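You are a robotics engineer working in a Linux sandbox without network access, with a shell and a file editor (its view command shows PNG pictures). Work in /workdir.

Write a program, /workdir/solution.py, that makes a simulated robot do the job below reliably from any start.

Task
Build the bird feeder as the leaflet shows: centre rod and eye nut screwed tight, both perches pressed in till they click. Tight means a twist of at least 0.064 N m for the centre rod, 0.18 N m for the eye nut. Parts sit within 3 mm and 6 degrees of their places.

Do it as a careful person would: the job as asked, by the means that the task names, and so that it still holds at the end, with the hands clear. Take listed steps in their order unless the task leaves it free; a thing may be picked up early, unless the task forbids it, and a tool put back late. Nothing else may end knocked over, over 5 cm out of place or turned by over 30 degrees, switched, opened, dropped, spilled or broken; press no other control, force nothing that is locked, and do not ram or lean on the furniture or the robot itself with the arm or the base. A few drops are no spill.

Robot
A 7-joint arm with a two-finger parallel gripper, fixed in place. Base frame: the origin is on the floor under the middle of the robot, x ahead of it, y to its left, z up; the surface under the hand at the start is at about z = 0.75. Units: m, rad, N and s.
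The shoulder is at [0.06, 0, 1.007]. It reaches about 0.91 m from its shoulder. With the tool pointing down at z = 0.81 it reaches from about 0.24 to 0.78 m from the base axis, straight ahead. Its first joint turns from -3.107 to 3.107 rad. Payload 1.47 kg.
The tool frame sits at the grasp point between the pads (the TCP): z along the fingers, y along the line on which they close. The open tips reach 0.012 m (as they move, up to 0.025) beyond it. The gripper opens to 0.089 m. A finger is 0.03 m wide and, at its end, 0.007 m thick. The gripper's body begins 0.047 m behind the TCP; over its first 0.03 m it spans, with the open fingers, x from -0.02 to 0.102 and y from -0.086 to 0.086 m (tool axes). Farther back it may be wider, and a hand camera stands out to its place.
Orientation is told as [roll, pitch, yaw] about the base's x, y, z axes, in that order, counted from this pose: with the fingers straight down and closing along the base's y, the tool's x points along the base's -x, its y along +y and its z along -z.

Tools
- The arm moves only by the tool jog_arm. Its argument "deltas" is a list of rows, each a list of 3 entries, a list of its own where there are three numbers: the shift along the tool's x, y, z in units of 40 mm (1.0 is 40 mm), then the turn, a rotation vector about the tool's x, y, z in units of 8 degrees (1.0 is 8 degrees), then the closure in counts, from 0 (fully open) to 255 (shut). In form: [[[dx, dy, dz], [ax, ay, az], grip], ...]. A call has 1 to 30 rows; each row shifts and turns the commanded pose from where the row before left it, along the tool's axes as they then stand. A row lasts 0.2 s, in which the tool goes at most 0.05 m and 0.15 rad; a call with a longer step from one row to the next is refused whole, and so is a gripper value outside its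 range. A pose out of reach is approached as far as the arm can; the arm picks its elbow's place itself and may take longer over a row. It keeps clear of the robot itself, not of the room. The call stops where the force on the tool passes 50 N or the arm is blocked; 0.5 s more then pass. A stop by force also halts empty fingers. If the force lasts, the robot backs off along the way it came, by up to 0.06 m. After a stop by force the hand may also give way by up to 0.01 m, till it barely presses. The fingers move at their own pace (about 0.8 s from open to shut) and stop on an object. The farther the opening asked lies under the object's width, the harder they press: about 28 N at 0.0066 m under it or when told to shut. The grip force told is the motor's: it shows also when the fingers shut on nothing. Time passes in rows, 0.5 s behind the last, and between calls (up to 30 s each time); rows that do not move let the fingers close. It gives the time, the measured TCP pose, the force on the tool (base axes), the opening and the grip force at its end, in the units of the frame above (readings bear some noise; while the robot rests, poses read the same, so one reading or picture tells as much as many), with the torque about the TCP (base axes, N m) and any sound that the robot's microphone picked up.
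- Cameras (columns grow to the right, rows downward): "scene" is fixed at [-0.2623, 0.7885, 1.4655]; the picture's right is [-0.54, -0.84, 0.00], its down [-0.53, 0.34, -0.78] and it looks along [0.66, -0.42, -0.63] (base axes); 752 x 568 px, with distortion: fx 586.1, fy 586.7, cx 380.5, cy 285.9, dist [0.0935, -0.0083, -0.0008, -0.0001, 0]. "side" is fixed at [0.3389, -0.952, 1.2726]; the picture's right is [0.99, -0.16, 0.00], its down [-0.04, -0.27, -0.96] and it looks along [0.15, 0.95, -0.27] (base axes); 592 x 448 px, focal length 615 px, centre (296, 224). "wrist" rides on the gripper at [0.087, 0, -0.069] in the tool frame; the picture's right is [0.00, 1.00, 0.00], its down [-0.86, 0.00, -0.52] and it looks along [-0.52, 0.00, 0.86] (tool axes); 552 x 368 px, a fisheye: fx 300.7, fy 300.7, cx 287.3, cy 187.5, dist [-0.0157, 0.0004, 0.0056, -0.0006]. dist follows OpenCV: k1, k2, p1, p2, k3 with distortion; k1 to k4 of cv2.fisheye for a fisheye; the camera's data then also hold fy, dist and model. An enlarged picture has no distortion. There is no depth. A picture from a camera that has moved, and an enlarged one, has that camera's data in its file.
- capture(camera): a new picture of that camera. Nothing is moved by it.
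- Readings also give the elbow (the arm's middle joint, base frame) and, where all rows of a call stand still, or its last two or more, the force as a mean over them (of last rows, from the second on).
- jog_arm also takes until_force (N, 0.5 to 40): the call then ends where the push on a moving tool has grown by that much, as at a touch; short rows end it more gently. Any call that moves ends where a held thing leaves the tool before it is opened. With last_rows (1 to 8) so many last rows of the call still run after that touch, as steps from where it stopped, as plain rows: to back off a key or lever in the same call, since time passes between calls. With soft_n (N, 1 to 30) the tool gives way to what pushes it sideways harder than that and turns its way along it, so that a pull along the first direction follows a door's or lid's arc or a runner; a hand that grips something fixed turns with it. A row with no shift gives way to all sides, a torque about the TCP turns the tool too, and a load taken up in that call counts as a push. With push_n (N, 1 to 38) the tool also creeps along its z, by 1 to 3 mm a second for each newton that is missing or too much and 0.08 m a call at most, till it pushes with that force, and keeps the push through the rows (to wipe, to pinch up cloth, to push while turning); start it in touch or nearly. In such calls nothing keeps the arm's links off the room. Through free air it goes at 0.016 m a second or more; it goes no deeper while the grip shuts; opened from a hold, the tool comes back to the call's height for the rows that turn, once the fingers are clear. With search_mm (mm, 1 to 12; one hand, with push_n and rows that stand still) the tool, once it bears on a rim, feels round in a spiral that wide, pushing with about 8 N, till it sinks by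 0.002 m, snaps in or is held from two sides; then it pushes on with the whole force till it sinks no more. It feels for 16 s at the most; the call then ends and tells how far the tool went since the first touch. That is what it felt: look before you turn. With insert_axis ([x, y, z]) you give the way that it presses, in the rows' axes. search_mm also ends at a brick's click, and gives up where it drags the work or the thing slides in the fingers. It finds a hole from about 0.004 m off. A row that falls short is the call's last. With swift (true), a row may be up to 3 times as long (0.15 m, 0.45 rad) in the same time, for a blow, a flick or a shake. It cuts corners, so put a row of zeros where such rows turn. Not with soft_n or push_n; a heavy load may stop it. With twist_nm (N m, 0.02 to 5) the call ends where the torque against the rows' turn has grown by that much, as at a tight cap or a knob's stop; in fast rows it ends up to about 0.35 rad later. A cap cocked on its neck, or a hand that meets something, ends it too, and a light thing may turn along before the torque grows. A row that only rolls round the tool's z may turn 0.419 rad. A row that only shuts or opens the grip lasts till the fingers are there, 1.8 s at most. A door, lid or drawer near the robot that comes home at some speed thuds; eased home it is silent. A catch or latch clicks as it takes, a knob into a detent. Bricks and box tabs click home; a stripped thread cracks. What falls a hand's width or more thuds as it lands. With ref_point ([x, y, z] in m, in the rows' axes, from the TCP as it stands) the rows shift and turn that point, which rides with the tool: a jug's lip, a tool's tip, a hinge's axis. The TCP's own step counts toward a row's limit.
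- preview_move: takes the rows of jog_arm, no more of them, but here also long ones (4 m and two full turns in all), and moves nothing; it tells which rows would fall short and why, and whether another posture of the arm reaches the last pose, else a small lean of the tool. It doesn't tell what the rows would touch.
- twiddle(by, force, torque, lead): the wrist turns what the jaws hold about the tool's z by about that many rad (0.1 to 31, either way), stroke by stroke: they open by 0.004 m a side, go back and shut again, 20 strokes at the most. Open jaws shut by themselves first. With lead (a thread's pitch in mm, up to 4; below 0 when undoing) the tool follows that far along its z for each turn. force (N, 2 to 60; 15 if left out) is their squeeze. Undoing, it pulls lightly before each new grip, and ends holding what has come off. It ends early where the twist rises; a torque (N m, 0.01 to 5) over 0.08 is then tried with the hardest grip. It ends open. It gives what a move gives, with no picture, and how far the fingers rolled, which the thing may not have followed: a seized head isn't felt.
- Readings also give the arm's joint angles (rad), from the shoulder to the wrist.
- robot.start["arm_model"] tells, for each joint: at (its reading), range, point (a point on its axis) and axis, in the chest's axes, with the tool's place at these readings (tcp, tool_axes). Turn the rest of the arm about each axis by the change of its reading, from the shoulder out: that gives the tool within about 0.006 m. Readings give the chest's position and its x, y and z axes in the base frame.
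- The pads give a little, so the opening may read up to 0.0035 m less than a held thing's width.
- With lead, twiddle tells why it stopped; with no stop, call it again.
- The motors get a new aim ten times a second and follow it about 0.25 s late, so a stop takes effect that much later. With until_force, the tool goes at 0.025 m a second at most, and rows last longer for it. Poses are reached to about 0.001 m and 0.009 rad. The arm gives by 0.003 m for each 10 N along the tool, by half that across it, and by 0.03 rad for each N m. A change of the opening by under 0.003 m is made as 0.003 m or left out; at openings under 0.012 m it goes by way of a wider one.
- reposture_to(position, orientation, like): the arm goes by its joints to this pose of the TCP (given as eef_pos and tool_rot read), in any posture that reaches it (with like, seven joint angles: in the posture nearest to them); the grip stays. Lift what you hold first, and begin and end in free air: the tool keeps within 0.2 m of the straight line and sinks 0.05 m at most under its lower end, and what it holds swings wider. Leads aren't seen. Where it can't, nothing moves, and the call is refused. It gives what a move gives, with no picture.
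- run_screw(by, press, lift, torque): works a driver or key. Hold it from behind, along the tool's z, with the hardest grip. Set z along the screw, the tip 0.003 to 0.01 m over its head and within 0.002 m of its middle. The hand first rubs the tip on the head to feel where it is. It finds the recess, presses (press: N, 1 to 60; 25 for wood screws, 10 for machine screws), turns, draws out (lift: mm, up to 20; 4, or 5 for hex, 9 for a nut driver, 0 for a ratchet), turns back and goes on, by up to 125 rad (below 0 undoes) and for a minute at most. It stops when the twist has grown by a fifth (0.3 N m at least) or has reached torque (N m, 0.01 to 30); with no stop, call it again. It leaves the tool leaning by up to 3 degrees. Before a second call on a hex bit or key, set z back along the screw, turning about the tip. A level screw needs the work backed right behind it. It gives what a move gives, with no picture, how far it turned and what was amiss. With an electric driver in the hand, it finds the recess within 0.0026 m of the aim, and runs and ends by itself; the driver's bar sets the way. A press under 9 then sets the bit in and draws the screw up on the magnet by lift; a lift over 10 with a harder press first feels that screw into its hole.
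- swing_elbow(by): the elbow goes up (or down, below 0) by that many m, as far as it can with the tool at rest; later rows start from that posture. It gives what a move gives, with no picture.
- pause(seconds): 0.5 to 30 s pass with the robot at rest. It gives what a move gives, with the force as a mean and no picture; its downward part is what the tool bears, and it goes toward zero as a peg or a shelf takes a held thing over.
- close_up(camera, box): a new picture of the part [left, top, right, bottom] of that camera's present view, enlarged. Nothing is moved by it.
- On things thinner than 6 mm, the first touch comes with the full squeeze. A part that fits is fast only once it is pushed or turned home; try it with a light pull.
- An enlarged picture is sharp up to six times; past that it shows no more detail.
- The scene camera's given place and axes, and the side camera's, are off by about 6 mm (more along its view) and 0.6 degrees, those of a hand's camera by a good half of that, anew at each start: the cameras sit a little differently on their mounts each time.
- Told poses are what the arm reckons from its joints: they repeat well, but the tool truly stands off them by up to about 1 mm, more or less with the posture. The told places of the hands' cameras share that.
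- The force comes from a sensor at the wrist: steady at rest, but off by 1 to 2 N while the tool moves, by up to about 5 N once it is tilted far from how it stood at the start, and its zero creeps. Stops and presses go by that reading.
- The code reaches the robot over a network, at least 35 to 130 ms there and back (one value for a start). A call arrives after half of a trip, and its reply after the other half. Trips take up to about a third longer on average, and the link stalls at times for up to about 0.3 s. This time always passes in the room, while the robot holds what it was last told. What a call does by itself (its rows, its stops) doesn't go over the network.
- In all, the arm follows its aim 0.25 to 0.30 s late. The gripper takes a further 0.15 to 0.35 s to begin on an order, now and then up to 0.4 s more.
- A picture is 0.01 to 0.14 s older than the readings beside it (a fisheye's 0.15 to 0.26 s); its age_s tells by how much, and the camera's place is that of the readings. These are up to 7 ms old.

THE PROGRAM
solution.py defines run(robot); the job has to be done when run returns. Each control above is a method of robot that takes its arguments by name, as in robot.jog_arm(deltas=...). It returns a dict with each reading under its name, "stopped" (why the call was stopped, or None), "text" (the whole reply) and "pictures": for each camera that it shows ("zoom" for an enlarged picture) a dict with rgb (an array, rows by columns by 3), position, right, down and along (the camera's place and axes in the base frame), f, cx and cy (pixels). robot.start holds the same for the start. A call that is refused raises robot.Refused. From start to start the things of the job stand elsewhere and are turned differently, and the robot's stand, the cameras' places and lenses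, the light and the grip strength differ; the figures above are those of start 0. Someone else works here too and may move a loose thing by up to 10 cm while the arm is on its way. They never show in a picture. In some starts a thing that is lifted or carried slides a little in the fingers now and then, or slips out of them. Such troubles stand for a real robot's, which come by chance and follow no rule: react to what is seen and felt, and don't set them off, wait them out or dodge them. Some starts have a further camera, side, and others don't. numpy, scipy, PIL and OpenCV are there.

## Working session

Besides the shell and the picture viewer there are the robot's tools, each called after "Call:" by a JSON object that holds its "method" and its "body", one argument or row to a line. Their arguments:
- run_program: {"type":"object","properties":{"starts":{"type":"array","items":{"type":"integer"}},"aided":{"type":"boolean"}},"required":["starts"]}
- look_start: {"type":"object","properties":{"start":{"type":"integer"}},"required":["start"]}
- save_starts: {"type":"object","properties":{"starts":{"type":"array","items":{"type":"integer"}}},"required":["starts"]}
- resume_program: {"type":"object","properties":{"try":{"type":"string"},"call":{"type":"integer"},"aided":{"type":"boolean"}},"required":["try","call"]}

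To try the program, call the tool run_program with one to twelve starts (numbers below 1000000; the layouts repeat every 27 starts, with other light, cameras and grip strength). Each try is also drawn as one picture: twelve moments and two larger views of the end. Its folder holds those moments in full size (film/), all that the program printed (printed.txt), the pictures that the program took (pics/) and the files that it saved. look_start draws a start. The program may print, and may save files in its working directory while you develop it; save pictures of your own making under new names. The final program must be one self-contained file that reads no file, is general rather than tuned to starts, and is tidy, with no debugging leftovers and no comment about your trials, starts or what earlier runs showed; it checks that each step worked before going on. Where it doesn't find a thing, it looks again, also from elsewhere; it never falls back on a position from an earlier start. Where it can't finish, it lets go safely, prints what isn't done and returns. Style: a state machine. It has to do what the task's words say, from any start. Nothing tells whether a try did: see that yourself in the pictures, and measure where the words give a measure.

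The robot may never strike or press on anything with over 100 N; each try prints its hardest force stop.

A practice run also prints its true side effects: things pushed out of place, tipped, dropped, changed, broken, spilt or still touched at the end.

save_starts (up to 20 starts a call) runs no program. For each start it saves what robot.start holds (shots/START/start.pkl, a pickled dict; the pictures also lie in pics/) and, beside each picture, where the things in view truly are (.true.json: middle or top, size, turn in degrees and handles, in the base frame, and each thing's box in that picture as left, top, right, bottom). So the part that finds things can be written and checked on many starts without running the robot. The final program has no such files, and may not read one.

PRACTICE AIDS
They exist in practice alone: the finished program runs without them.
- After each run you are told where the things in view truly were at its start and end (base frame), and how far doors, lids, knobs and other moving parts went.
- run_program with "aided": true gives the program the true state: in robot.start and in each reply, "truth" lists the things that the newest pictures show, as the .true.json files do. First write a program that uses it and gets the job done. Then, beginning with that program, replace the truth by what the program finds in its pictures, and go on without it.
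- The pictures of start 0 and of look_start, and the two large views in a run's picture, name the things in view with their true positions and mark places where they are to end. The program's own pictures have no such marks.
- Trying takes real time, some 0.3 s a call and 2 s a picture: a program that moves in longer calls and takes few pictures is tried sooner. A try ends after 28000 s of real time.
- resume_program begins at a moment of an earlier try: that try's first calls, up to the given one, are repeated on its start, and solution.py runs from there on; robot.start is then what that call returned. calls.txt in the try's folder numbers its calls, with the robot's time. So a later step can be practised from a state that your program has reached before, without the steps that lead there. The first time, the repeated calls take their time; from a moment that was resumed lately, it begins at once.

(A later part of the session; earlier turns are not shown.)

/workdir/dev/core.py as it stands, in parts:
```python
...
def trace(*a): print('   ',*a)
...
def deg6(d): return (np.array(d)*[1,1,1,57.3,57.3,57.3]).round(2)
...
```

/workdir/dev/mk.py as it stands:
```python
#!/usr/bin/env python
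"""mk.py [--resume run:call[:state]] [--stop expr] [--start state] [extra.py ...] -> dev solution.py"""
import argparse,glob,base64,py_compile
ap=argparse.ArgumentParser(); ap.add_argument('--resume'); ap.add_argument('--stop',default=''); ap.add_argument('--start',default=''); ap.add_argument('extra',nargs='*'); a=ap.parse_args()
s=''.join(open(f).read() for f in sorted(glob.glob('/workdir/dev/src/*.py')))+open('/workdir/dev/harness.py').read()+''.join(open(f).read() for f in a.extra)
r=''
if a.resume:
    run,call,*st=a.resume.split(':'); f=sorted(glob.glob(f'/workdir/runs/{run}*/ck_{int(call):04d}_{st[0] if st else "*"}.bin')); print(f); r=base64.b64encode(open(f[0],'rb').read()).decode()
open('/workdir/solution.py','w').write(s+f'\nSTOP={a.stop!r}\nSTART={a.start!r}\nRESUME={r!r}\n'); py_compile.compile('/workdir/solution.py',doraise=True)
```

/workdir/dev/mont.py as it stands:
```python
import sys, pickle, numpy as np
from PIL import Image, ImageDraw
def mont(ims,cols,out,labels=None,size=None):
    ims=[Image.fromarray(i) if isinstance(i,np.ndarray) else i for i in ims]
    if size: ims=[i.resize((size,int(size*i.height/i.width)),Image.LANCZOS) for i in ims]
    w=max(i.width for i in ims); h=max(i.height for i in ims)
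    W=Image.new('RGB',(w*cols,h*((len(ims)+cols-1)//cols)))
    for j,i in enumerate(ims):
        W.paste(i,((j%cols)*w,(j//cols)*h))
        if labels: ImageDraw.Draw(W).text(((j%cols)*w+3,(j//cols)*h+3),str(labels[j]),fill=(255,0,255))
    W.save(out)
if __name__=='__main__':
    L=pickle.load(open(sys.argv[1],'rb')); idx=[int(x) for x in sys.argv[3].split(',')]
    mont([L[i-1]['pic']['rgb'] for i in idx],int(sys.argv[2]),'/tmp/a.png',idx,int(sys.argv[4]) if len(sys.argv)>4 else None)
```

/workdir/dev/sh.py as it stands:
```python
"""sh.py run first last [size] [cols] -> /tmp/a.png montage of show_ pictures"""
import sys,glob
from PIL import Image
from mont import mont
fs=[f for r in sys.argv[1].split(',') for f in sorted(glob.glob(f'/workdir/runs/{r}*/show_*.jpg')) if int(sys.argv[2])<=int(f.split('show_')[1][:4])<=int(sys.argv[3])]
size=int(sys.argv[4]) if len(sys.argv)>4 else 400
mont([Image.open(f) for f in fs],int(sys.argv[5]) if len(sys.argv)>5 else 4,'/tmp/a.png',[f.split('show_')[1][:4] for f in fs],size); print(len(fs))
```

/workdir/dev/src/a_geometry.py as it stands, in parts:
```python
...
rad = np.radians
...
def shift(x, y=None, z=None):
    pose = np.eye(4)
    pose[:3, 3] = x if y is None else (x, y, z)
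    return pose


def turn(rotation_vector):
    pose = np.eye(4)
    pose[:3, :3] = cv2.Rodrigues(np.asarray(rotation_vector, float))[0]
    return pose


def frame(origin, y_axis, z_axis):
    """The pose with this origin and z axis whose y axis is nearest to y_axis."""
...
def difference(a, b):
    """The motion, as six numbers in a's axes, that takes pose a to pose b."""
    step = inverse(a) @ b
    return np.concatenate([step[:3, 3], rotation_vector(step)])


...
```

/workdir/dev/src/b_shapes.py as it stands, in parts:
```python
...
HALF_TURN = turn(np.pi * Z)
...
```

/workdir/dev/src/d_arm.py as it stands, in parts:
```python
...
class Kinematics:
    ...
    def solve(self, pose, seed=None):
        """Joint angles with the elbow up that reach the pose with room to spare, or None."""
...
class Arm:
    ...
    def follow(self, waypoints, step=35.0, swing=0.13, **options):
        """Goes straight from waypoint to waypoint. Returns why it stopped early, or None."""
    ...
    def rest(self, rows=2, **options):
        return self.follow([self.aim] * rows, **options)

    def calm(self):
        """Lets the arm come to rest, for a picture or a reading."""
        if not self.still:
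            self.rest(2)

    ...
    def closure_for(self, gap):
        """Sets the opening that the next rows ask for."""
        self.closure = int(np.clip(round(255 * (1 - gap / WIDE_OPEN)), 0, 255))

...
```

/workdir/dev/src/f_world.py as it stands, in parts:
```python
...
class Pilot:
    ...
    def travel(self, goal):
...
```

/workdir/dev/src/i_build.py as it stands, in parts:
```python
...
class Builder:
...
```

```bash
cd /workdir/runs; cat 014*/trace.txt | cut -c1-150
```

```text
    [227] t=422 locate first pane
    0.84
    moved [1.53 0.15 0.41 0.69 0.1  0.16]
    [234] t=445 take first pane
    hover 0.93 [-0.24  0.48  0.02 -0.49  0.4  -0.03]
    gap 2.90 [0.14 0.12 0.15] [-0.89  0.05 -0.58 -0.1  -0.21  0.04]
    [248] t=467 carry first pane
    [249] t=471 line_up first pane
    held 0.82 [ 0.15  0.71 -0.39  0.25  0.02  0.17]
    floor 0.92 579.00 [ 0.2   0.23  0.11  0.05  0.01 -0.03]
    [252] t=472 seat first pane
    over 72.03 [ 0.03 -0.6  72.03 -0.14 -0.1  -0.01] [0.47 0.4  0.21] 2.90 None 
    down 70.12 [-0.99  0.75 70.13  0.38  0.3  -0.13] [-0.2  0.1  0.3] 2.90 stopped in row 3: the force on the tool changed by as much as was asked; th
    search -0.95 [ 0.88  2.53 -0.94  0.07 -1.14 -2.53] [0.73 0.57 5.05] 2.90 stopped in row 3: it sank and bears again, or is held from two sides; the
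    clock: 486.1 | moment: [0.0, 0.07, 0.02] | the tool went since the first touch: [-0.0006, 0.0009, -0.0692] | stopped in row 3: it sank and bears a
    [256] t=486 release first pane
    open -1.05 [ 0.95  2.46 -1.04  0.07 -1.14 -2.53] [0.29 0.05 0.15] 7.70 None 
    up 9.55 [ 0.88  2.54  9.56  0.07 -1.14 -2.53] [ 0.1  0.2 -0.1] 7.70 None 
    [259] t=490 check first pane
    check 0.39 [ 0.    0.02 -0.95  0.8   0.94  0.05]
    [261] t=494 choose first pane
    [261] t=494 locate second pane
    0.81
    moved [ 0.48 -0.5   0.29  0.2   0.05  0.22]
    [269] t=508 take second pane
    hover 0.87 [ 0.06  0.04 -0.05  0.43 -0.31 -0.07]
    gap 3.20 [ 0.52 -0.2  -0.73] [-0.12 -0.11 -0.48 -0.44  0.07  0.2 ]
    [282] t=526 carry second pane
    [284] t=534 line_up second pane
    held 0.83 [-0.2   0.56  0.38  0.06 -0.11  0.02]
    floor 0.92 534.92 [-0.2   0.09  0.01 -0.04 -0.    0.01]
    [287] t=535 seat second pane
    over 73.77 [-0.12  0.4  73.77 -0.02 -0.01  0.15] [0.3  0.86 0.76] 2.90 None 
    down 67.67 [-0.54  0.25 67.67  0.08 -0.01  0.1 ] [0.  0.9 0.6] 2.90 stopped in row 4: the force on the tool changed by as much as was asked; the c
    search 8.91 [-1.25 -0.05  8.91  0.09 -0.18  1.71] [-1.97 -0.96  7.19] 3.20 None 
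    clock: 559.6 | moment: [-0.15, 0.19, -0.01] | the tool went since the first touch: [-0.0002, -0.0017, -0.0033]
    down 8.85 [-1.54  0.53  8.85  0.35 -0.06  2.22] [-2.1  0.   2.3] 3.20 stopped in row 3: the force on the tool changed by as much as was asked; the
    search 7.66 [-2.9   1.03  7.66  0.06  0.63  4.  ] [-2.51 -1.92  8.59] 3.20 None 
    clock: 578.0 | moment: [-0.41, 0.05, -0.06] | the tool went since the first touch: [-0.0009, -0.0014, -0.0014]
    down 7.94 [-1.99  1.38  7.95  0.17  0.57  4.18] [-0.1 -0.3  2. ] 2.90 stopped in row 3: the force on the tool changed by as much as was asked; the
    search 7.52 [-1.2   0.09  7.53  0.7   0.19  4.35] [-2.12 -2.17  8.6 ] 3.20 None 
    clock: 596.3 | moment: [-0.47, 0.12, 0.01] | the tool went since the first touch: [0.0012, 0.0019, -0.0001]
    down 8.14 [-0.34 -0.31  8.14  0.7   0.26  4.92] [-2.  -0.3  2.2] 3.20 stopped in row 3: the force on the tool changed by as much as was asked; the
    search 4.68 [-4.2   4.19  4.68 -0.1  -0.3   9.6 ] [-2.78 -1.4   8.67] 3.20 None 
    clock: 615.1 | moment: [-0.15, 0.13, 0.0] | the tool went since the first touch: [-0.0015, -0.0079, -0.0031]
    [297] t=615 release second pane
    open 4.88 [-3.94  4.62  4.88  0.   -0.29  9.55] [-0.15  1.21  1.3 ] 6.10 None 
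    up 9.58 [-6.06  5.74  9.58  0.   -0.29  9.55] [-0.4  1.1  1.2] 6.10 None 
    [300] t=620 check second pane
    check 0.50 [ 0.    0.04 -2.18 -0.66 -0.22  0.01]
    [302] t=624 choose second pane
    [302] t=624 locate first trough board
    0.85
    moved [ 0.97  3.57 -0.21  5.28  0.04  0.15]
    [309] t=634 take first trough board
    hover 0.96 [ 0.62 -0.15 -0.12 -0.06  0.   -0.03]
    gap 6.40 [0.21 0.81 0.96] [ 0.67  0.61 -0.03  0.2  -0.27 -0.22]
    [322] t=653 carry first trough board
    [325] t=664 line_up first trough board
    held 0.92 [-0.1  -0.94 -0.46  0.06  0.72  0.4 ]
    floor 0.63 167.00 [ 0.59  0.85  0.07  0.   -0.01  0.12]
    [328] t=665 seat first trough board
    over 10.26 [-0.67 -0.86 10.26  0.02 -0.01  0.24] [ 0.34 -0.41 -0.09] 6.10 None 
    down 7.46 [-0.17 -0.22  7.46  0.02 -0.01  0.24] [ 0.6  0.  -0.6] 6.10 stopped in row 3: the force on the tool changed by as much as was asked; the
    search 1.31 [-2.93 -0.26  1.34  0.58  3.32  0.58] [ 1.21 -1.27  6.44] 6.10 stopped in row 3: it sank and bears again, or is held from two sides; t
    clock: 674.3 | moment: [0.08, 0.05, -0.03] | the tool went since the first touch: [-0.0009, 0.0007, -0.0104] | stopped in row 3: it sank and bears
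    [332] t=674 release first trough board
    open 1.51 [-2.86 -0.25  1.54  0.58  3.32  0.52] [ 0.26 -0.79  0.58] 9.90 None 
    up 11.51 [-3.36 -0.19 11.54  0.58  3.32  0.52] [ 0.3 -0.2 -0.6] 9.90 None 
    [335] t=679 check first trough board
    check 0.21 [-0.26  0.05 -3.53  0.06  0.62  0.23]
    [338] t=686 choose first trough board
    [338] t=686 locate second trough board
    0.88
    moved [ 0.55  2.8   0.33  5.52  0.28 -0.17]
    [344] t=695 take second trough board
    hover 0.84 [ 0.11 -0.29 -0.11  0.01  0.03  0.23]
    gap 6.40 [-0.72  0.52  0.86] [ 0.03  0.39  0.32 -0.07  0.17 -0.08]
    [356] t=714 carry second trough board
    [359] t=724 line_up second trough board
    held 0.91 [ 0.14 -0.68 -0.12  0.17  1.78 -0.1 ]
    floor 0.92 171.00 [-0.52  0.16  0.04 -0.   -0.01 -0.16]
    [362] t=725 seat second trough board
    over 10.86 [-0.11 -0.54 10.86 -0.25 -0.27  0.21] [ 0.37 -0.44  0.66] 6.10 None 
    down 9.01 [-0.4  -0.21  9.01 -0.2  -0.16  0.36] [-0.1 -0.7 -0.3] 6.10 stopped in row 3: the force on the tool changed by as much as was asked; the
    search -2.03 [-2.65 -1.58 -2.03 -0.1   0.75  2.33] [-0.71 -3.12  6.26] 6.10 stopped in row 3: it sank and bears again, or is held from two sides; 
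    clock: 734.0 | moment: [0.11, 0.05, -0.02] | the tool went since the first touch: [-0.0007, 0.0031, -0.0114] | stopped in row 3: it sank and bears
    [366] t=734 release second trough board
    open -1.83 [-2.58 -1.65 -1.83 -0.1   0.75  2.33] [ 0.33 -0.86  0.39] 9.90 None 
    up 7.07 [-2.93 -1.72  7.07 -0.1   0.75  2.33] [ 0.3 -0.5 -0.7] 9.90 None 
    [369] t=738 check second trough board
    check 0.21 [-0.02  0.03 -2.21 -0.01  0.47  0.01]
    [371] t=744 choose second trough board
    [371] t=744 locate first seed cup
    (0.59, 0.76, 2)
    moved [-2.54 -2.5   1.15 -1.76  2.48  3.49]
    [377] t=753 take first seed cup
    hover 0.86 [ 0.02  0.09 -0.1   0.4  -0.76 -2.57]
    gap 33.90 [-0.03  0.32  0.61] [-0.32  0.4  -0.18  0.06  0.16 -0.1 ]
    [391] t=772 carry first seed cup
    [392] t=778 line_up first seed cup
    held 0.89 [ 0.99 -0.79 -0.09  0.22  1.09  0.13]
    floor 0.70 184.00 [-0.12 -0.43 -0.12  0.    0.04  0.05]
    [395] t=779 seat first seed cup
    over 13.81 [-0.65  1.   13.81  0.13  0.29  0.13] [ 0.12 -0.36 -0.17] 33.90 None 
    down -1.30 [ 0.86  0.74 -1.3   0.13  0.23  0.13] [ 1.6 -1.7  0.2] 33.90 None 
    [399] t=784 release first seed cup
    open -1.61 [-0.65  0.29 -1.61  0.02  0.12  0.33] [ 0.91 -0.86  0.03] 38.10 None 
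    up 8.59 [-0.74  0.34  8.59  0.02  0.12  0.28] [-0.3 -0.4 -0.5] 38.10 None 
    [402] t=788 check first seed cup
    check 0.77 [-0.43  0.1  -0.96  0.05  0.   -0.11]
    [405] t=795 choose first seed cup
    [405] t=795 locate second seed cup
    (0.49, 0.83, 2)
    moved [ 0.23  0.27 -3.12  2.62  0.08  0.58]
    [411] t=804 take second seed cup
    hover 0.78 [ 0.2  -0.19  0.13 -0.   -0.14 -2.87]
    gap 33.60 [-0.01 -0.14  0.2 ] [-0.21 -0.31 -0.03 -0.18 -0.04 -0.17]
    [423] t=822 carry second seed cup
    Traceback (most recent call last):
  File "solution.py", line 1558, in run
    while state: on_state(b, state); state = state()
                                             ~~~~~^^
  File "solution.py", line 1429, in carry
    self.pilot.travel(self.tool_at(self.part.entry - self.part.release + 15))
    ~~~~~~~~~~~~~~~~~^^^^^^^^^^^^^^^^^^^^^^^^^^^^^^^^^^^^^^^^^^^^^^^^^^^^^^^^
  File "solution.py", line 1143, in travel
    return self.arm.move(*way)
           ~~~~~~~~~~~~~^^^^^^
  File "solution.py", line 826, in move
    raise Setback("the arm does not reach its aim")
<run_path>.Setback: the arm does not reach its aim

    end 827.50
```

View /workdir/runs/014_start0/film.png

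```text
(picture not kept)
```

```bash
cd /workdir/dev; python sh.py 014 249 340 400 4; cp /tmp/a.png /tmp/b.png; ls ../runs/014*/show*
```

```text
15
../runs/014_start0/show_0234_001.jpg
../runs/014_start0/show_0234_002.jpg
../runs/014_start0/show_0239_003.jpg
../runs/014_start0/show_0252_004.jpg
../runs/014_start0/show_0252_005.jpg
../runs/014_start0/show_0261_006.jpg
../runs/014_start0/show_0269_007.jpg
../runs/014_start0/show_0269_008.jpg
../runs/014_start0/show_0273_009.jpg
../runs/014_start0/show_0287_010.jpg
../runs/014_start0/show_0287_011.jpg
../runs/014_start0/show_0302_012.jpg
../runs/014_start0/show_0309_013.jpg
../runs/014_start0/show_0309_014.jpg
../runs/014_start0/show_0313_015.jpg
../runs/014_start0/show_0328_016.jpg
../runs/014_start0/show_0328_017.jpg
../runs/014_start0/show_0338_018.jpg
../runs/014_start0/show_0344_019.jpg
../runs/014_start0/show_0344_020.jpg
../runs/014_start0/show_0347_021.jpg
../runs/014_start0/show_0362_022.jpg
../runs/014_start0/show_0362_023.jpg
../runs/014_start0/show_0371_024.jpg
../runs/014_start0/show_0377_025.jpg
../runs/014_start0/show_0377_026.jpg
../runs/014_start0/show_0381_027.jpg
../runs/014_start0/show_0395_028.jpg
../runs/014_start0/show_0395_029.jpg
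../runs/014_start0/show_0405_030.jpg
../runs/014_start0/show_0411_031.jpg
../runs/014_start0/show_0411_032.jpg
../runs/014_start0/show_0414_033.jpg
```

```bash
cd /workdir/dev; python sh.py 014 249 302 520 3
```

```text
9
```

View /tmp/a.png

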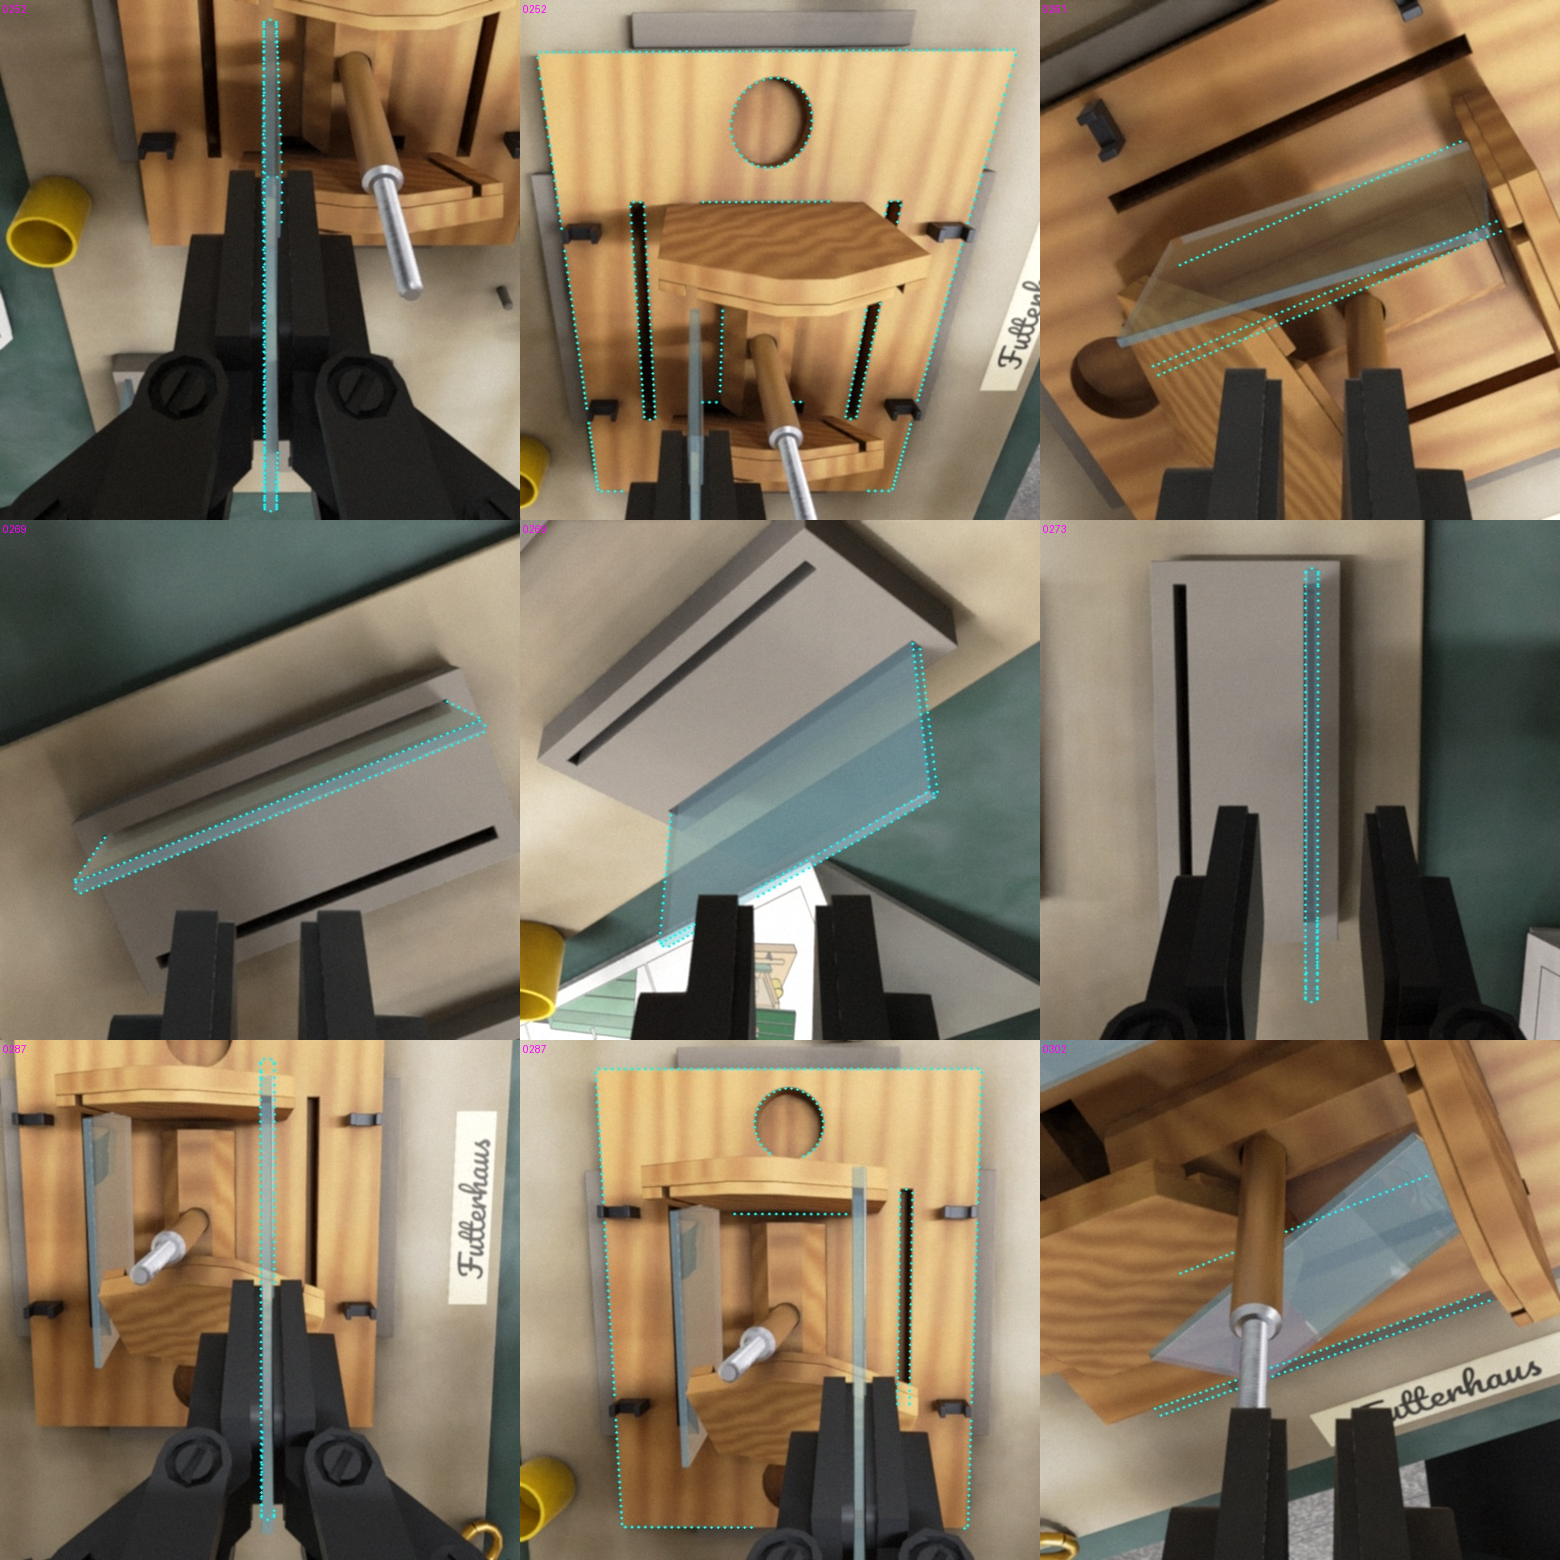

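```bash
cd /workdir/dev; cat > x2.py <<'E'

def probe(self):
    arm = self.arm
    arm.closure_for(3)
    home = self.bench.board @ frame((0, 34, 215), Y, -Z)
    if self.arm.kinematics.solve(home)[6] ** 2 > 6: home = home @ HALF_TURN
    self.pilot.travel(home); arm.calm()
    def log(tag): trace(tag, deg6(difference(home, arm.aim)), deg6(difference(arm.aim, arm.pose)), arm.force, arm.joints)
    log("start")
    for name, step, n in (("y", shift(0, .25, 0), 10), ("y-", shift(0, -.25, 0), 10), ("x", shift(.25, 0, 0), 10), ("x-", shift(-.25, 0, 0), 10),
                          ("z", shift(0, 0, .5), 14), ("yaw", turn(Z * rad(.15)), 10), ("yaw-", turn(-Z * rad(.15)), 10), ("pitch", turn(Y * rad(.15)), 8), ("pitch-", turn(-Y * rad(.15)), 8)):
        for k in range(n):
            arm.follow([arm.aim @ step]); log(name)
    for k in range(3): arm.rest(5); log("rest")
Builder.probe = probe
E
./mk.py --resume 013:227:locate --start probe x2.py
```

```text
['/workdir/runs/013_start0/ck_0227_locate.bin']
```

Call:
{"method": "resume_program", "body": {
  "try": "013_start0",
  "call": 227
}}

```text
start 0: the program ran to its end; ended at 518 s after 96 calls; force stops 0; side effects: none; picture: runs/015_start0/film.png
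truly, at the start (base frame, m): seed wedge middle [0.185, 0.66, 0.78], turned -163.0 degrees; gable wall middle [0.23, 0.619, 0.82], turned -45.0 degrees; clear pane middle [0.324, 0.656, 0.796], turned -45.0 degrees; trough board middle [0.59, 0.081, 0.78], turned -45.0 degrees; seed cup middle [0.56, 0.256, 0.778], turned 34.0 degrees; gable wall middle [0.286, 0.562, 0.82], turned 135.0 degrees; clear pane middle [0.352, 0.684, 0.796], turned -45.0 degrees; trough board middle [0.619, 0.11, 0.78], turned -45.0 degrees; seed cup middle [0.503, 0.565, 0.778], turned 60.0 degrees; feeder roof middle [0.776, 0.214, 0.79], turned 148.0 degrees; centre rod middle [0.276, 0.438, 0.835], turned -45.0 degrees; perch middle [0.661, 0.138, 0.775], turned -45.0 degrees; perch middle [0.687, 0.163, 0.775], turned -45.0 degrees; eye nut middle [0.215, 0.424, 0.769], turned -27.0 degrees; feeder floor middle [0.474, 0.389, 0.778], turned -45.0 degrees; feeder project board middle [0.47, 0.385, 0.764], turned -45.0 degrees
truly, at the end (base frame, m): seed wedge middle [0.473, 0.389, 0.786], turned 135.0 degrees; gable wall middle [0.446, 0.416, 0.828], turned -46.0 degrees; clear pane middle [0.324, 0.656, 0.796], turned -45.0 degrees; trough board middle [0.59, 0.081, 0.78], turned -45.0 degrees; seed cup middle [0.56, 0.256, 0.778], turned 34.0 degrees; gable wall middle [0.512, 0.35, 0.822], turned 135.0 degrees; clear pane middle [0.352, 0.685, 0.796], turned -45.0 degrees; trough board middle [0.619, 0.11, 0.78], turned -45.0 degrees; seed cup middle [0.503, 0.565, 0.778], turned 60.0 degrees; feeder roof middle [0.776, 0.214, 0.79], turned 148.0 degrees; centre rod middle [0.473, 0.389, 0.842], turned -121.0 degrees; perch middle [0.661, 0.138, 0.775], turned -45.0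 degrees; perch middle [0.687, 0.163, 0.775], turned -45.0 degrees; eye nut middle [0.215, 0.424, 0.769], turned -27.0 degrees; feeder floor middle [0.473, 0.389, 0.778], turned -45.0 degrees; feeder project board middle [0.47, 0.385, 0.764], turned -45.0 degrees
```

```bash
cd /workdir/runs; cat 015*/trace.txt | sed 's/  */ /g' | cut -c1-150
```

```text
 [227] t=422 probe first pane
 start [ 0. 0. -0. -0. 0. -0.] [-0.05 0.17 -0.19 -0.26 0.18 -0.16] [ 0.23 -0.11 0.03] [ 0.99 0.46 -0.31 1.42 0.15 1.28 -1.68]
 y [-0. 0.25 -0. -0. 0. -0. ] [-0.05 -0.08 -0.19 -0.26 0.18 -0.16] [ 0.3 -0.2 0.3] [ 0.99 0.46 -0.31 1.42 0.15 1.28 -1.68]
 y [ 0. 0.5 -0. -0. 0. -0. ] [-0.05 -0.33 -0.19 -0.26 0.18 -0.16] [ 0.3 -0.2 0. ] [ 0.99 0.46 -0.31 1.42 0.15 1.28 -1.68]
 y [ 0. 0.75 -0. -0. 0. -0. ] [-0.05 -0.58 -0.19 -0.26 0.18 -0.16] [ 0.2 -0.1 0.2] [ 0.99 0.46 -0.31 1.42 0.15 1.28 -1.68]
 y [ 0. 1. -0. -0. 0. -0.] [-0.04 0.16 0.11 -0.26 0.18 -0.16] [ 0.5 -0.3 0. ] [ 0.99 0.47 -0.31 1.41 0.15 1.28 -1.68]
 y [ 0. 1.25 -0. -0. 0. -0. ] [-0.04 -0.09 -0.19 -0.26 0.18 -0.16] [ 0.6 -0.1 0. ] [ 0.99 0.47 -0.31 1.41 0.15 1.28 -1.68]
 y [ 0. 1.5 -0. -0. 0. -0. ] [-0.04 -0.34 -0.09 -0.26 0.18 -0.16] [ 0.4 -0.2 0.1] [ 0.99 0.47 -0.31 1.41 0.15 1.28 -1.68]
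 y [ 0. 1.75 -0. -0. 0. -0. ] [ 0.03 -0.52 -0.09 -0.26 0.18 -0.16] [ 0.5 -0.3 0. ] [ 0.99 0.47 -0.31 1.41 0.15 1.28 -1.68]
 y [ 0. 2. -0. -0. 0. -0.] [-0.04 -0.84 -0.09 -0.26 0.18 -0.16] [ 0.4 -0.2 0.1] [ 0.99 0.47 -0.31 1.41 0.15 1.28 -1.68]
 y [ 0. 2.25 -0. -0. 0. -0. ] [ 0.17 -0.03 0.11 -0.26 0.18 -0.16] [ 0.2 -0.1 0.3] [ 0.99 0.47 -0.31 1.41 0.15 1.28 -1.68]
 y [ 0. 2.5 -0. -0. 0. -0. ] [ 0.24 -0.21 0.01 -0.26 0.18 -0.16] [ 0.3 -0.2 0.3] [ 0.99 0.47 -0.31 1.41 0.15 1.28 -1.68]
 y- [ 0. 2.25 -0. -0. 0. -0. ] [ 0.24 0.04 0.01 -0.26 0.18 -0.16] [ 0.3 -0.1 0.3] [ 0.99 0.47 -0.31 1.41 0.15 1.28 -1.68]
 y- [ 0. 2. -0. -0. 0. -0.] [ 0.24 0.29 0.01 -0.26 0.18 -0.16] [ 0.1 -0.2 0.2] [ 0.99 0.47 -0.31 1.41 0.15 1.28 -1.68]
 y- [ 0. 1.75 -0. -0. 0. -0. ] [ 0.03 -0.38 0.01 -0.26 0.18 -0.16] [0.3 0. 0.1] [ 0.99 0.47 -0.31 1.41 0.15 1.28 -1.68]
 y- [ 0. 1.5 -0. -0. 0. -0. ] [-0.11 -0.13 0.21 -0.26 0.18 -0.16] [0. 0. 0.] [ 0.99 0.47 -0.31 1.41 0.15 1.28 -1.68]
 y- [ 0. 1.25 -0. -0. 0. -0. ] [-0.11 0.12 0.11 -0.26 0.18 -0.16] [ 0.2 -0.3 0.2] [ 0.99 0.47 -0.31 1.41 0.15 1.28 -1.68]
 y- [ 0. 1. -0. -0. 0. -0.] [-0.11 0.37 0.11 -0.26 0.18 -0.16] [ 0.2 -0.1 0.1] [ 0.99 0.47 -0.31 1.41 0.15 1.28 -1.68]
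 y- [ 0. 0.75 -0. -0. 0. -0. ] [-0.12 -0.51 -0.09 -0.26 0.18 -0.16] [-0.1 0.1 0.4] [ 0.99 0.46 -0.31 1.42 0.15 1.28 -1.68]
 y- [ 0. 0.5 -0. -0. 0. -0. ] [-0.12 -0.26 0.21 -0.26 0.18 -0.16] [0. 0.2 0.2] [ 0.99 0.46 -0.31 1.42 0.15 1.28 -1.68]
 y- [ 0. 0.25 -0. -0. 0. -0. ] [-0.12 -0.01 0.11 -0.26 0.18 -0.16] [0.3 0.1 0.5] [ 0.99 0.46 -0.31 1.42 0.15 1.28 -1.68]
 y- [ 0. 0. -0. -0. 0. -0.] [-0.12 0.24 0.11 -0.26 0.18 -0.16] [0.1 0.1 0.4] [ 0.99 0.46 -0.31 1.42 0.15 1.28 -1.68]
 x [ 0.25 0. 0. -0. 0. -0. ] [-0.37 0.24 0.11 -0.26 0.18 -0.16] [0.1 0.1 0.6] [ 0.99 0.46 -0.31 1.42 0.15 1.28 -1.68]
 x [ 0.5 -0. 0. -0. 0. -0. ] [-0.62 0.24 0.11 -0.26 0.18 -0.16] [0.1 0.2 0.5] [ 0.99 0.46 -0.31 1.42 0.15 1.28 -1.68]
 x [ 0.75 -0. 0. -0. 0. -0. ] [ 0.12 -0.05 0.11 -0.26 0.18 -0.16] [ 0.1 -0.2 0.1] [ 0.99 0.46 -0.31 1.42 0.15 1.28 -1.68]
 x [ 1. -0. 0. -0. 0. -0.] [-0.27 -0.05 0.11 -0.26 0.18 -0.16] [ 0.2 0.1 -0.1] [ 0.99 0.46 -0.31 1.42 0.15 1.28 -1.68]
 x [ 1.25 -0. 0. -0. 0. -0. ] [-0.52 -0.05 0.11 -0.26 0.18 -0.16] [ 0.1 -0.1 0. ] [ 0.99 0.46 -0.31 1.42 0.15 1.28 -1.68]
 x [ 1.5 0. 0. -0. 0. -0. ] [-0.77 -0.05 0.11 -0.26 0.18 -0.16] [0.1 0.1 0.2] [ 0.99 0.46 -0.31 1.42 0.15 1.28 -1.68]
 x [ 1.75 0. 0. -0. 0. -0. ] [-1.02 -0.05 0.11 -0.26 0.18 -0.16] [0.1 0.1 0. ] [ 0.99 0.46 -0.31 1.42 0.15 1.28 -1.68]
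 x [ 2. 0. 0. -0. 0. -0.] [-0.14 0.09 -0.19 -0.26 0.18 -0.16] [0.1 0. 0.1] [ 1. 0.46 -0.31 1.42 0.15 1.28 -1.68]
 x [ 2.25 0. 0. -0. 0. -0. ] [-0.46 0.16 -0.19 -0.26 0.18 -0.16] [0.1 0.1 0. ] [ 1. 0.46 -0.31 1.42 0.15 1.28 -1.68]
 x [ 2.5 0. 0. -0. 0. -0. ] [-0.71 0.16 -0.19 -0.26 0.18 -0.16] [ 0.2 0. -0.1] [ 1. 0.46 -0.31 1.42 0.15 1.28 -1.68]
 x- [ 2.25 0. 0. -0. 0. -0. ] [-0.46 0.16 -0.19 -0.26 0.18 -0.16] [ 0.1 -0.2 0. ] [ 1. 0.46 -0.31 1.42 0.15 1.28 -1.68]
 x- [ 2. 0. 0. -0. 0. -0.] [-0.21 0.16 -0.19 -0.26 0.18 -0.16] [ 0.2 0. -0.2] [ 1. 0.46 -0.31 1.42 0.15 1.28 -1.68]
 x- [ 1.75 0. 0. -0. 0. -0. ] [ 0.04 0.16 -0.19 -0.26 0.18 -0.16] [ 0.1 -0.1 0.1] [ 1. 0.46 -0.31 1.42 0.15 1.28 -1.68]
 x- [ 1.5 0. 0. -0. 0. -0. ] [ 0.29 0.16 -0.19 -0.26 0.18 -0.16] [ 0. 0. -0.2] [ 1. 0.46 -0.31 1.42 0.15 1.28 -1.68]
 x- [ 1.25 0. 0. -0. 0. -0. ] [-0.52 0.09 0.11 -0.26 0.18 -0.16] [ 0. 0.1 -0.1] [ 0.99 0.46 -0.31 1.42 0.15 1.28 -1.68]
 x- [ 1. 0. 0. -0. 0. -0.] [-0.2 0.02 0.11 -0.26 0.18 -0.16] [0.3 0.2 0. ] [ 0.99 0.46 -0.31 1.42 0.15 1.28 -1.68]
 x- [ 0.75 -0. 0. -0. 0. -0. ] [ 0.05 0.02 0.11 -0.26 0.18 -0.16] [0.2 0.1 0. ] [ 0.99 0.46 -0.31 1.42 0.15 1.28 -1.68]
 x- [ 0.5 0. 0. -0. 0. -0. ] [ 0.3 0.02 0.11 -0.26 0.18 -0.16] [0.1 0. 0. ] [ 0.99 0.46 -0.31 1.42 0.15 1.28 -1.68]
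 x- [ 0.25 0. 0. -0. 0. -0. ] [-0.65 0.52 -0.09 -0.26 0.18 -0.16] [0.2 0.1 0.2] [ 0.99 0.46 -0.31 1.42 0.15 1.28 -1.68]
 x- [ 0. 0. -0. -0. 0. -0.] [-0.26 0.52 -0.09 -0.26 0.18 -0.16] [0.3 0. 0.2] [ 0.99 0.46 -0.31 1.42 0.15 1.28 -1.68]
 z [ 0. 0. 0.5 -0. 0. -0. ] [-0.26 0.52 0.51 -0.26 0.18 -0.16] [0.2 0.1 0. ] [ 0.99 0.46 -0.31 1.42 0.15 1.28 -1.68]
 z [ 0. 0. 1. -0. 0. -0.] [-0.26 0.52 0.01 -0.26 0.18 -0.16] [ 0.3 0.1 -0.4] [ 0.99 0.46 -0.31 1.42 0.15 1.28 -1.68]
 z [ 0. 0. 1.5 -0. 0. -0. ] [-0.33 0.31 0.71 -0.26 0.18 -0.16] [ 0.5 0. -0.1] [ 0.99 0.46 -0.31 1.42 0.15 1.28 -1.68]
 z [ 0. 0. 2. -0. 0. -0.] [-0.33 0.31 0.11 -0.26 0.18 -0.16] [ 0.5 0. -0.1] [ 0.99 0.46 -0.31 1.42 0.15 1.28 -1.68]
 z [ 0. 0. 2.5 -0. 0. -0. ] [-0.47 0.31 0.81 -0.26 0.18 -0.16] [ 0.4 -0.2 -0.1] [ 0.99 0.46 -0.31 1.42 0.15 1.27 -1.68]
 z [ 0. 0. 3. -0. 0. -0.] [-0.4 0.38 0.21 -0.26 0.18 -0.16] [ 0.6 -0.1 0.1] [ 0.99 0.46 -0.31 1.42 0.15 1.27 -1.68]
 z [ 0. 0. 3.5 -0. 0. -0. ] [-0.33 0.31 0.61 -0.26 0.18 -0.16] [0.5 0.1 0.3] [ 0.99 0.47 -0.31 1.42 0.15 1.27 -1.68]
 z [ 0. 0. 4. -0. 0. -0.] [-0.4 0.38 0.01 -0.26 0.18 -0.16] [0.4 0.2 0.4] [ 0.99 0.47 -0.31 1.42 0.15 1.27 -1.68]
 z [ 0. 0. 4.5 -0. 0. -0. ] [-0.54 0.38 0.51 -0.26 0.18 -0.16] [0.2 0.3 0.4] [ 0.99 0.47 -0.31 1.43 0.15 1.27 -1.68]
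 z [ 0. 0. 5. -0. 0. -0.] [-0.54 0.38 0.01 -0.26 0.18 -0.16] [0.3 0.4 0.6] [ 0.99 0.47 -0.31 1.43 0.15 1.27 -1.68]
 z [ 0. 0. 5.5 -0. 0. -0. ] [-0.4 0.24 0.41 -0.26 0.18 -0.16] [0.1 0.5 0.4] [ 0.99 0.47 -0.31 1.43 0.15 1.26 -1.68]
 z [ 0. 0. 6. -0. 0. -0.] [-0.4 0.24 -0.19 -0.26 0.18 -0.16] [0.4 0.4 0.5] [ 0.99 0.47 -0.31 1.43 0.15 1.26 -1.68]
 z [ 0. 0. 6.5 -0. 0. -0. ] [-0.4 0.38 0.71 -0.26 0.18 -0.16] [0.5 0.2 0.3] [ 0.99 0.47 -0.31 1.43 0.15 1.26 -1.68]
 z [ 0. 0. 7. -0. 0. -0.] [-0.4 0.38 0.21 -0.26 0.18 -0.16] [0.3 0.3 0.3] [ 0.99 0.47 -0.31 1.43 0.15 1.26 -1.68]
 yaw [ 0. 0. 7. -0. 0. 0.15] [-0.4 0.38 0.11 -0.26 0.18 -0.31] [0.4 0.2 0.3] [ 0.99 0.47 -0.31 1.43 0.15 1.26 -1.68]
 yaw [ 0. 0. 7. -0. 0. 0.3] [-0.4 0.38 0.11 -0.26 0.18 -0.46] [0.3 0.3 0.3] [ 0.99 0.47 -0.31 1.43 0.15 1.26 -1.68]
 yaw [ 0. 0. 7. -0. 0. 0.45] [-0.39 0.39 0.21 -0.26 0.23 -0.09] [0.1 0.2 0.3] [ 0.99 0.47 -0.31 1.43 0.15 1.26 -1.68]
 yaw [ 0. 0. 7. -0. 0. 0.6] [-0.39 0.39 0.21 -0.26 0.23 -0.24] [0. 0.5 0.3] [ 0.99 0.47 -0.31 1.43 0.15 1.26 -1.68]
 yaw [ 0. 0. 7. -0. 0. 0.75] [-0.46 0.32 0.21 -0.26 0.24 -0.39] [0.1 0.4 0.4] [ 0.99 0.47 -0.31 1.43 0.15 1.26 -1.68]
 yaw [ 0. 0. 7. -0. 0. 0.9] [-0.39 0.39 0.11 -0.2 0.23 -0.03] [-0.2 0.5 0.3] [ 0.99 0.47 -0.31 1.43 0.15 1.26 -1.67]
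 yaw [ 0. 0. 7. -0. 0. 1.05] [-0.46 0.32 0.21 -0.2 0.23 -0.18] [-0.1 0.6 0.3] [ 0.99 0.47 -0.31 1.43 0.15 1.26 -1.67]
 yaw [ 0. 0. 7. -0. 0. 1.2] [-0.46 0.32 0.21 -0.2 0.24 -0.33] [-0.1 0.5 0.3] [ 0.99 0.47 -0.31 1.43 0.15 1.26 -1.67]
 yaw [ 0. 0. 7. -0. 0. 1.35] [-0.46 0.32 0.21 -0.2 0.24 -0.48] [0. 0.7 0.3] [ 0.99 0.47 -0.31 1.43 0.15 1.26 -1.67]
 yaw [ 0. 0. 7. -0. 0. 1.5] [-0.46 0.32 0.21 -0.26 0.24 -0.17] [0.1 0.4 0.1] [ 0.99 0.47 -0.31 1.43 0.15 1.26 -1.66]
 yaw- [ 0. 0. 7. -0. 0. 1.35] [-0.46 0.32 0.21 -0.26 0.23 -0.02] [0.2 0.1 0. ] [ 0.99 0.47 -0.31 1.43 0.15 1.26 -1.66]
 yaw- [ 0. 0. 7. -0. 0. 1.2] [-0.46 0.32 0.21 -0.26 0.23 0.13] [0. 0.4 0. ] [ 0.99 0.47 -0.31 1.43 0.15 1.26 -1.66]
 yaw- [ 0. 0. 7. -0. 0. 1.05] [-0.46 0.32 0.21 -0.2 0.23 -0.18] [0.3 0.4 0.3] [ 0.99 0.47 -0.31 1.43 0.15 1.26 -1.67]
 yaw- [ 0. 0. 7. -0. 0. 0.9] [-0.46 0.32 0.21 -0.2 0.23 -0.03] [0.2 0.4 0.2] [ 0.99 0.47 -0.31 1.43 0.15 1.26 -1.67]
 yaw- [ 0. 0. 7. -0. 0. 0.75] [-0.46 0.32 0.21 -0.2 0.23 0.12] [0.4 0.5 0.2] [ 0.99 0.47 -0.31 1.43 0.15 1.26 -1.67]
 yaw- [ 0. 0. 7. -0. 0. 0.6] [-0.47 0.32 0.21 -0.2 0.23 -0.24] [0.4 0.4 0.4] [ 0.99 0.47 -0.31 1.43 0.15 1.26 -1.68]
 yaw- [ 0. 0. 7. -0. 0. 0.45] [-0.47 0.32 0.21 -0.2 0.23 -0.09] [0.6 0.3 0.4] [ 0.99 0.47 -0.31 1.43 0.15 1.26 -1.68]
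 yaw- [ 0. 0. 7. -0. 0. 0.3] [-0.47 0.31 0.21 -0.2 0.23 0.06] [0.5 0.4 0.5] [ 0.99 0.47 -0.31 1.43 0.15 1.26 -1.68]
 yaw- [ 0. 0. 7. -0. 0. 0.15] [-0.54 0.24 0.31 -0.2 0.18 -0.31] [0.4 0.2 0.5] [ 0.99 0.47 -0.3 1.43 0.15 1.26 -1.68]
 yaw- [ 0. 0. 7. -0. 0. -0.] [-0.47 0.31 0.21 -0.2 0.18 -0.16] [0.6 0.3 0.6] [ 0.99 0.47 -0.3 1.43 0.15 1.26 -1.68]
 pitch [ 0. 0. 7. -0. 0.15 -0. ] [-0.47 0.31 0.31 -0.2 0.03 -0.16] [0.6 0.2 0.5] [ 0.99 0.47 -0.3 1.43 0.15 1.26 -1.68]
 pitch [ 0. 0. 7. -0. 0.3 -0. ] [-0.47 0.31 0.31 -0.2 -0.12 -0.16] [0.6 0.1 0.3] [ 0.99 0.47 -0.3 1.43 0.15 1.26 -1.68]
 pitch [ 0. 0. 7. -0. 0.45 -0. ] [-0.54 0.24 0.3 -0.2 -0.27 -0.16] [0.5 0.1 0.5] [ 0.99 0.47 -0.3 1.43 0.15 1.26 -1.68]
 pitch [ 0. 0. 7. -0. 0.6 -0. ] [-0.61 0.31 0.3 -0.14 0.09 -0.16] [ 0.4 -0.2 0.6] [ 0.99 0.47 -0.3 1.43 0.15 1.27 -1.69]
 pitch [ 0. 0. 7. -0. 0.75 -0. ] [-0.61 0.31 0.3 -0.14 -0.06 -0.16] [ 0.3 -0.2 0.5] [ 0.99 0.47 -0.3 1.43 0.15 1.27 -1.69]
 pitch [ 0. 0. 7. -0. 0.9 -0. ] [-0.61 0.31 0.3 -0.14 -0.21 -0.16] [0.2 0. 0.5] [ 0.99 0.47 -0.3 1.43 0.15 1.27 -1.69]
 pitch [ 0. 0. 7. -0. 1.05 -0. ] [-0.62 0.31 0.3 -0.14 -0.36 -0.16] [ 0.5 -0.2 0.6] [ 0.99 0.47 -0.3 1.43 0.15 1.27 -1.69]
 pitch [ 0. 0. 7. -0. 1.2 -0. ] [-0.62 0.45 0.3 -0.02 0.01 -0.16] [ 0.6 -0.3 0.6] [ 0.98 0.47 -0.3 1.42 0.16 1.27 -1.7 ]
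 pitch- [ 0. 0. 7. -0. 1.05 -0. ] [-0.76 0.31 0.3 -0.02 0.16 -0.16] [ 0.6 -0.4 0.5] [ 0.98 0.47 -0.3 1.42 0.16 1.27 -1.7 ]
 pitch- [ 0. 0. 7. -0. 0.9 -0. ] [-0.69 0.24 0.4 -0.14 -0.21 -0.16] [0.2 0. 0.5] [ 0.98 0.47 -0.3 1.43 0.15 1.27 -1.69]
 pitch- [ 0. 0. 7. -0. 0.75 -0. ] [-0.47 0.17 0.4 -0.14 -0.06 -0.16] [0.2 0.1 0.7] [ 0.99 0.47 -0.3 1.43 0.15 1.26 -1.69]
 pitch- [ 0. 0. 7. -0. 0.6 -0. ] [-0.47 0.17 0.5 -0.14 0.09 -0.16] [0.2 0. 0.3] [ 0.99 0.47 -0.3 1.43 0.15 1.26 -1.69]
 pitch- [ 0. 0. 7. -0. 0.45 -0. ] [-0.4 0.24 0.51 -0.14 0.24 -0.16] [0.3 0.1 0.6] [ 0.99 0.47 -0.3 1.43 0.15 1.26 -1.69]
 pitch- [ 0. 0. 7. -0. 0.3 -0. ] [-0.4 0.1 0.51 -0.2 -0.12 -0.1 ] [0.5 0.4 0.3] [ 0.99 0.47 -0.3 1.43 0.15 1.26 -1.68]
 pitch- [ 0. 0. 7. -0. 0.15 -0. ] [-0.33 0.17 0.51 -0.2 0.03 -0.1 ] [0.3 0.2 0.4] [ 0.99 0.47 -0.3 1.43 0.15 1.26 -1.68]
 pitch- [ 0. 0. 7. -0. -0. -0.] [-0.33 0.17 0.51 -0.2 0.18 -0.1 ] [0.4 0.3 0.4] [ 0.99 0.47 -0.3 1.43 0.15 1.26 -1.68]
 rest [ 0. 0. 7. -0. -0. -0.] [-0.33 0.17 0.51 -0.2 0.18 -0.1 ] [0.4 0.28 0.32] [ 0.99 0.47 -0.3 1.43 0.15 1.26 -1.68]
 rest [ 0. 0. 7. -0. -0. -0.] [-0.33 0.17 0.51 -0.2 0.18 -0.1 ] [0.39 0.3 0.31] [ 0.99 0.47 -0.3 1.43 0.15 1.26 -1.68]
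 rest [ 0. 0. 7. -0. -0. -0.] [-0.33 0.17 0.51 -0.2 0.18 -0.1 ] [0.37 0.29 0.28] [ 0.99 0.47 -0.3 1.43 0.15 1.26 -1.68]
 end 518.20
```

```bash
cd /workdir/runs; ls 015*/film 013*/film; cat 015*/calls.txt | sed -n 226,234p; python - <<'E'
import glob,sys
sys.path.insert(0,'/workdir/dev')
from PIL import Image
from mont import mont
fs=sorted(glob.glob('/workdir/runs/015*/film/*'))
mont([Image.open(f).crop((230,150,480,380)).resize((375,345),Image.LANCZOS) for f in fs[:12]],4,'/tmp/a.png',[f.split('/')[-1] for f in fs])
E
```

```text
013_start0/film:
00_72s.png
01_91s.png
02_103s.png
03_122s.png
04_146s.png
05_177s.png
06_200s.png
07_239s.png
08_280s.png
09_331s.png
10_374s.png
11_422s.png

015_start0/film:
00_433s.png
01_433s.png
02_456s.png
03_456s.png
04_456s.png
05_481s.png
06_481s.png
07_507s.png
08_507s.png
09_507s.png
10_518s.png
11_518s.png
226 422.3 s jog_arm
227 433.0 s close_up
228 438.4 s jog_arm
229 439.2 s jog_arm
230 440.2 s jog_arm
231 441.0 s jog_arm
232 441.8 s jog_arm
233 442.6 s jog_arm
234 443.4 s jog_arm
```

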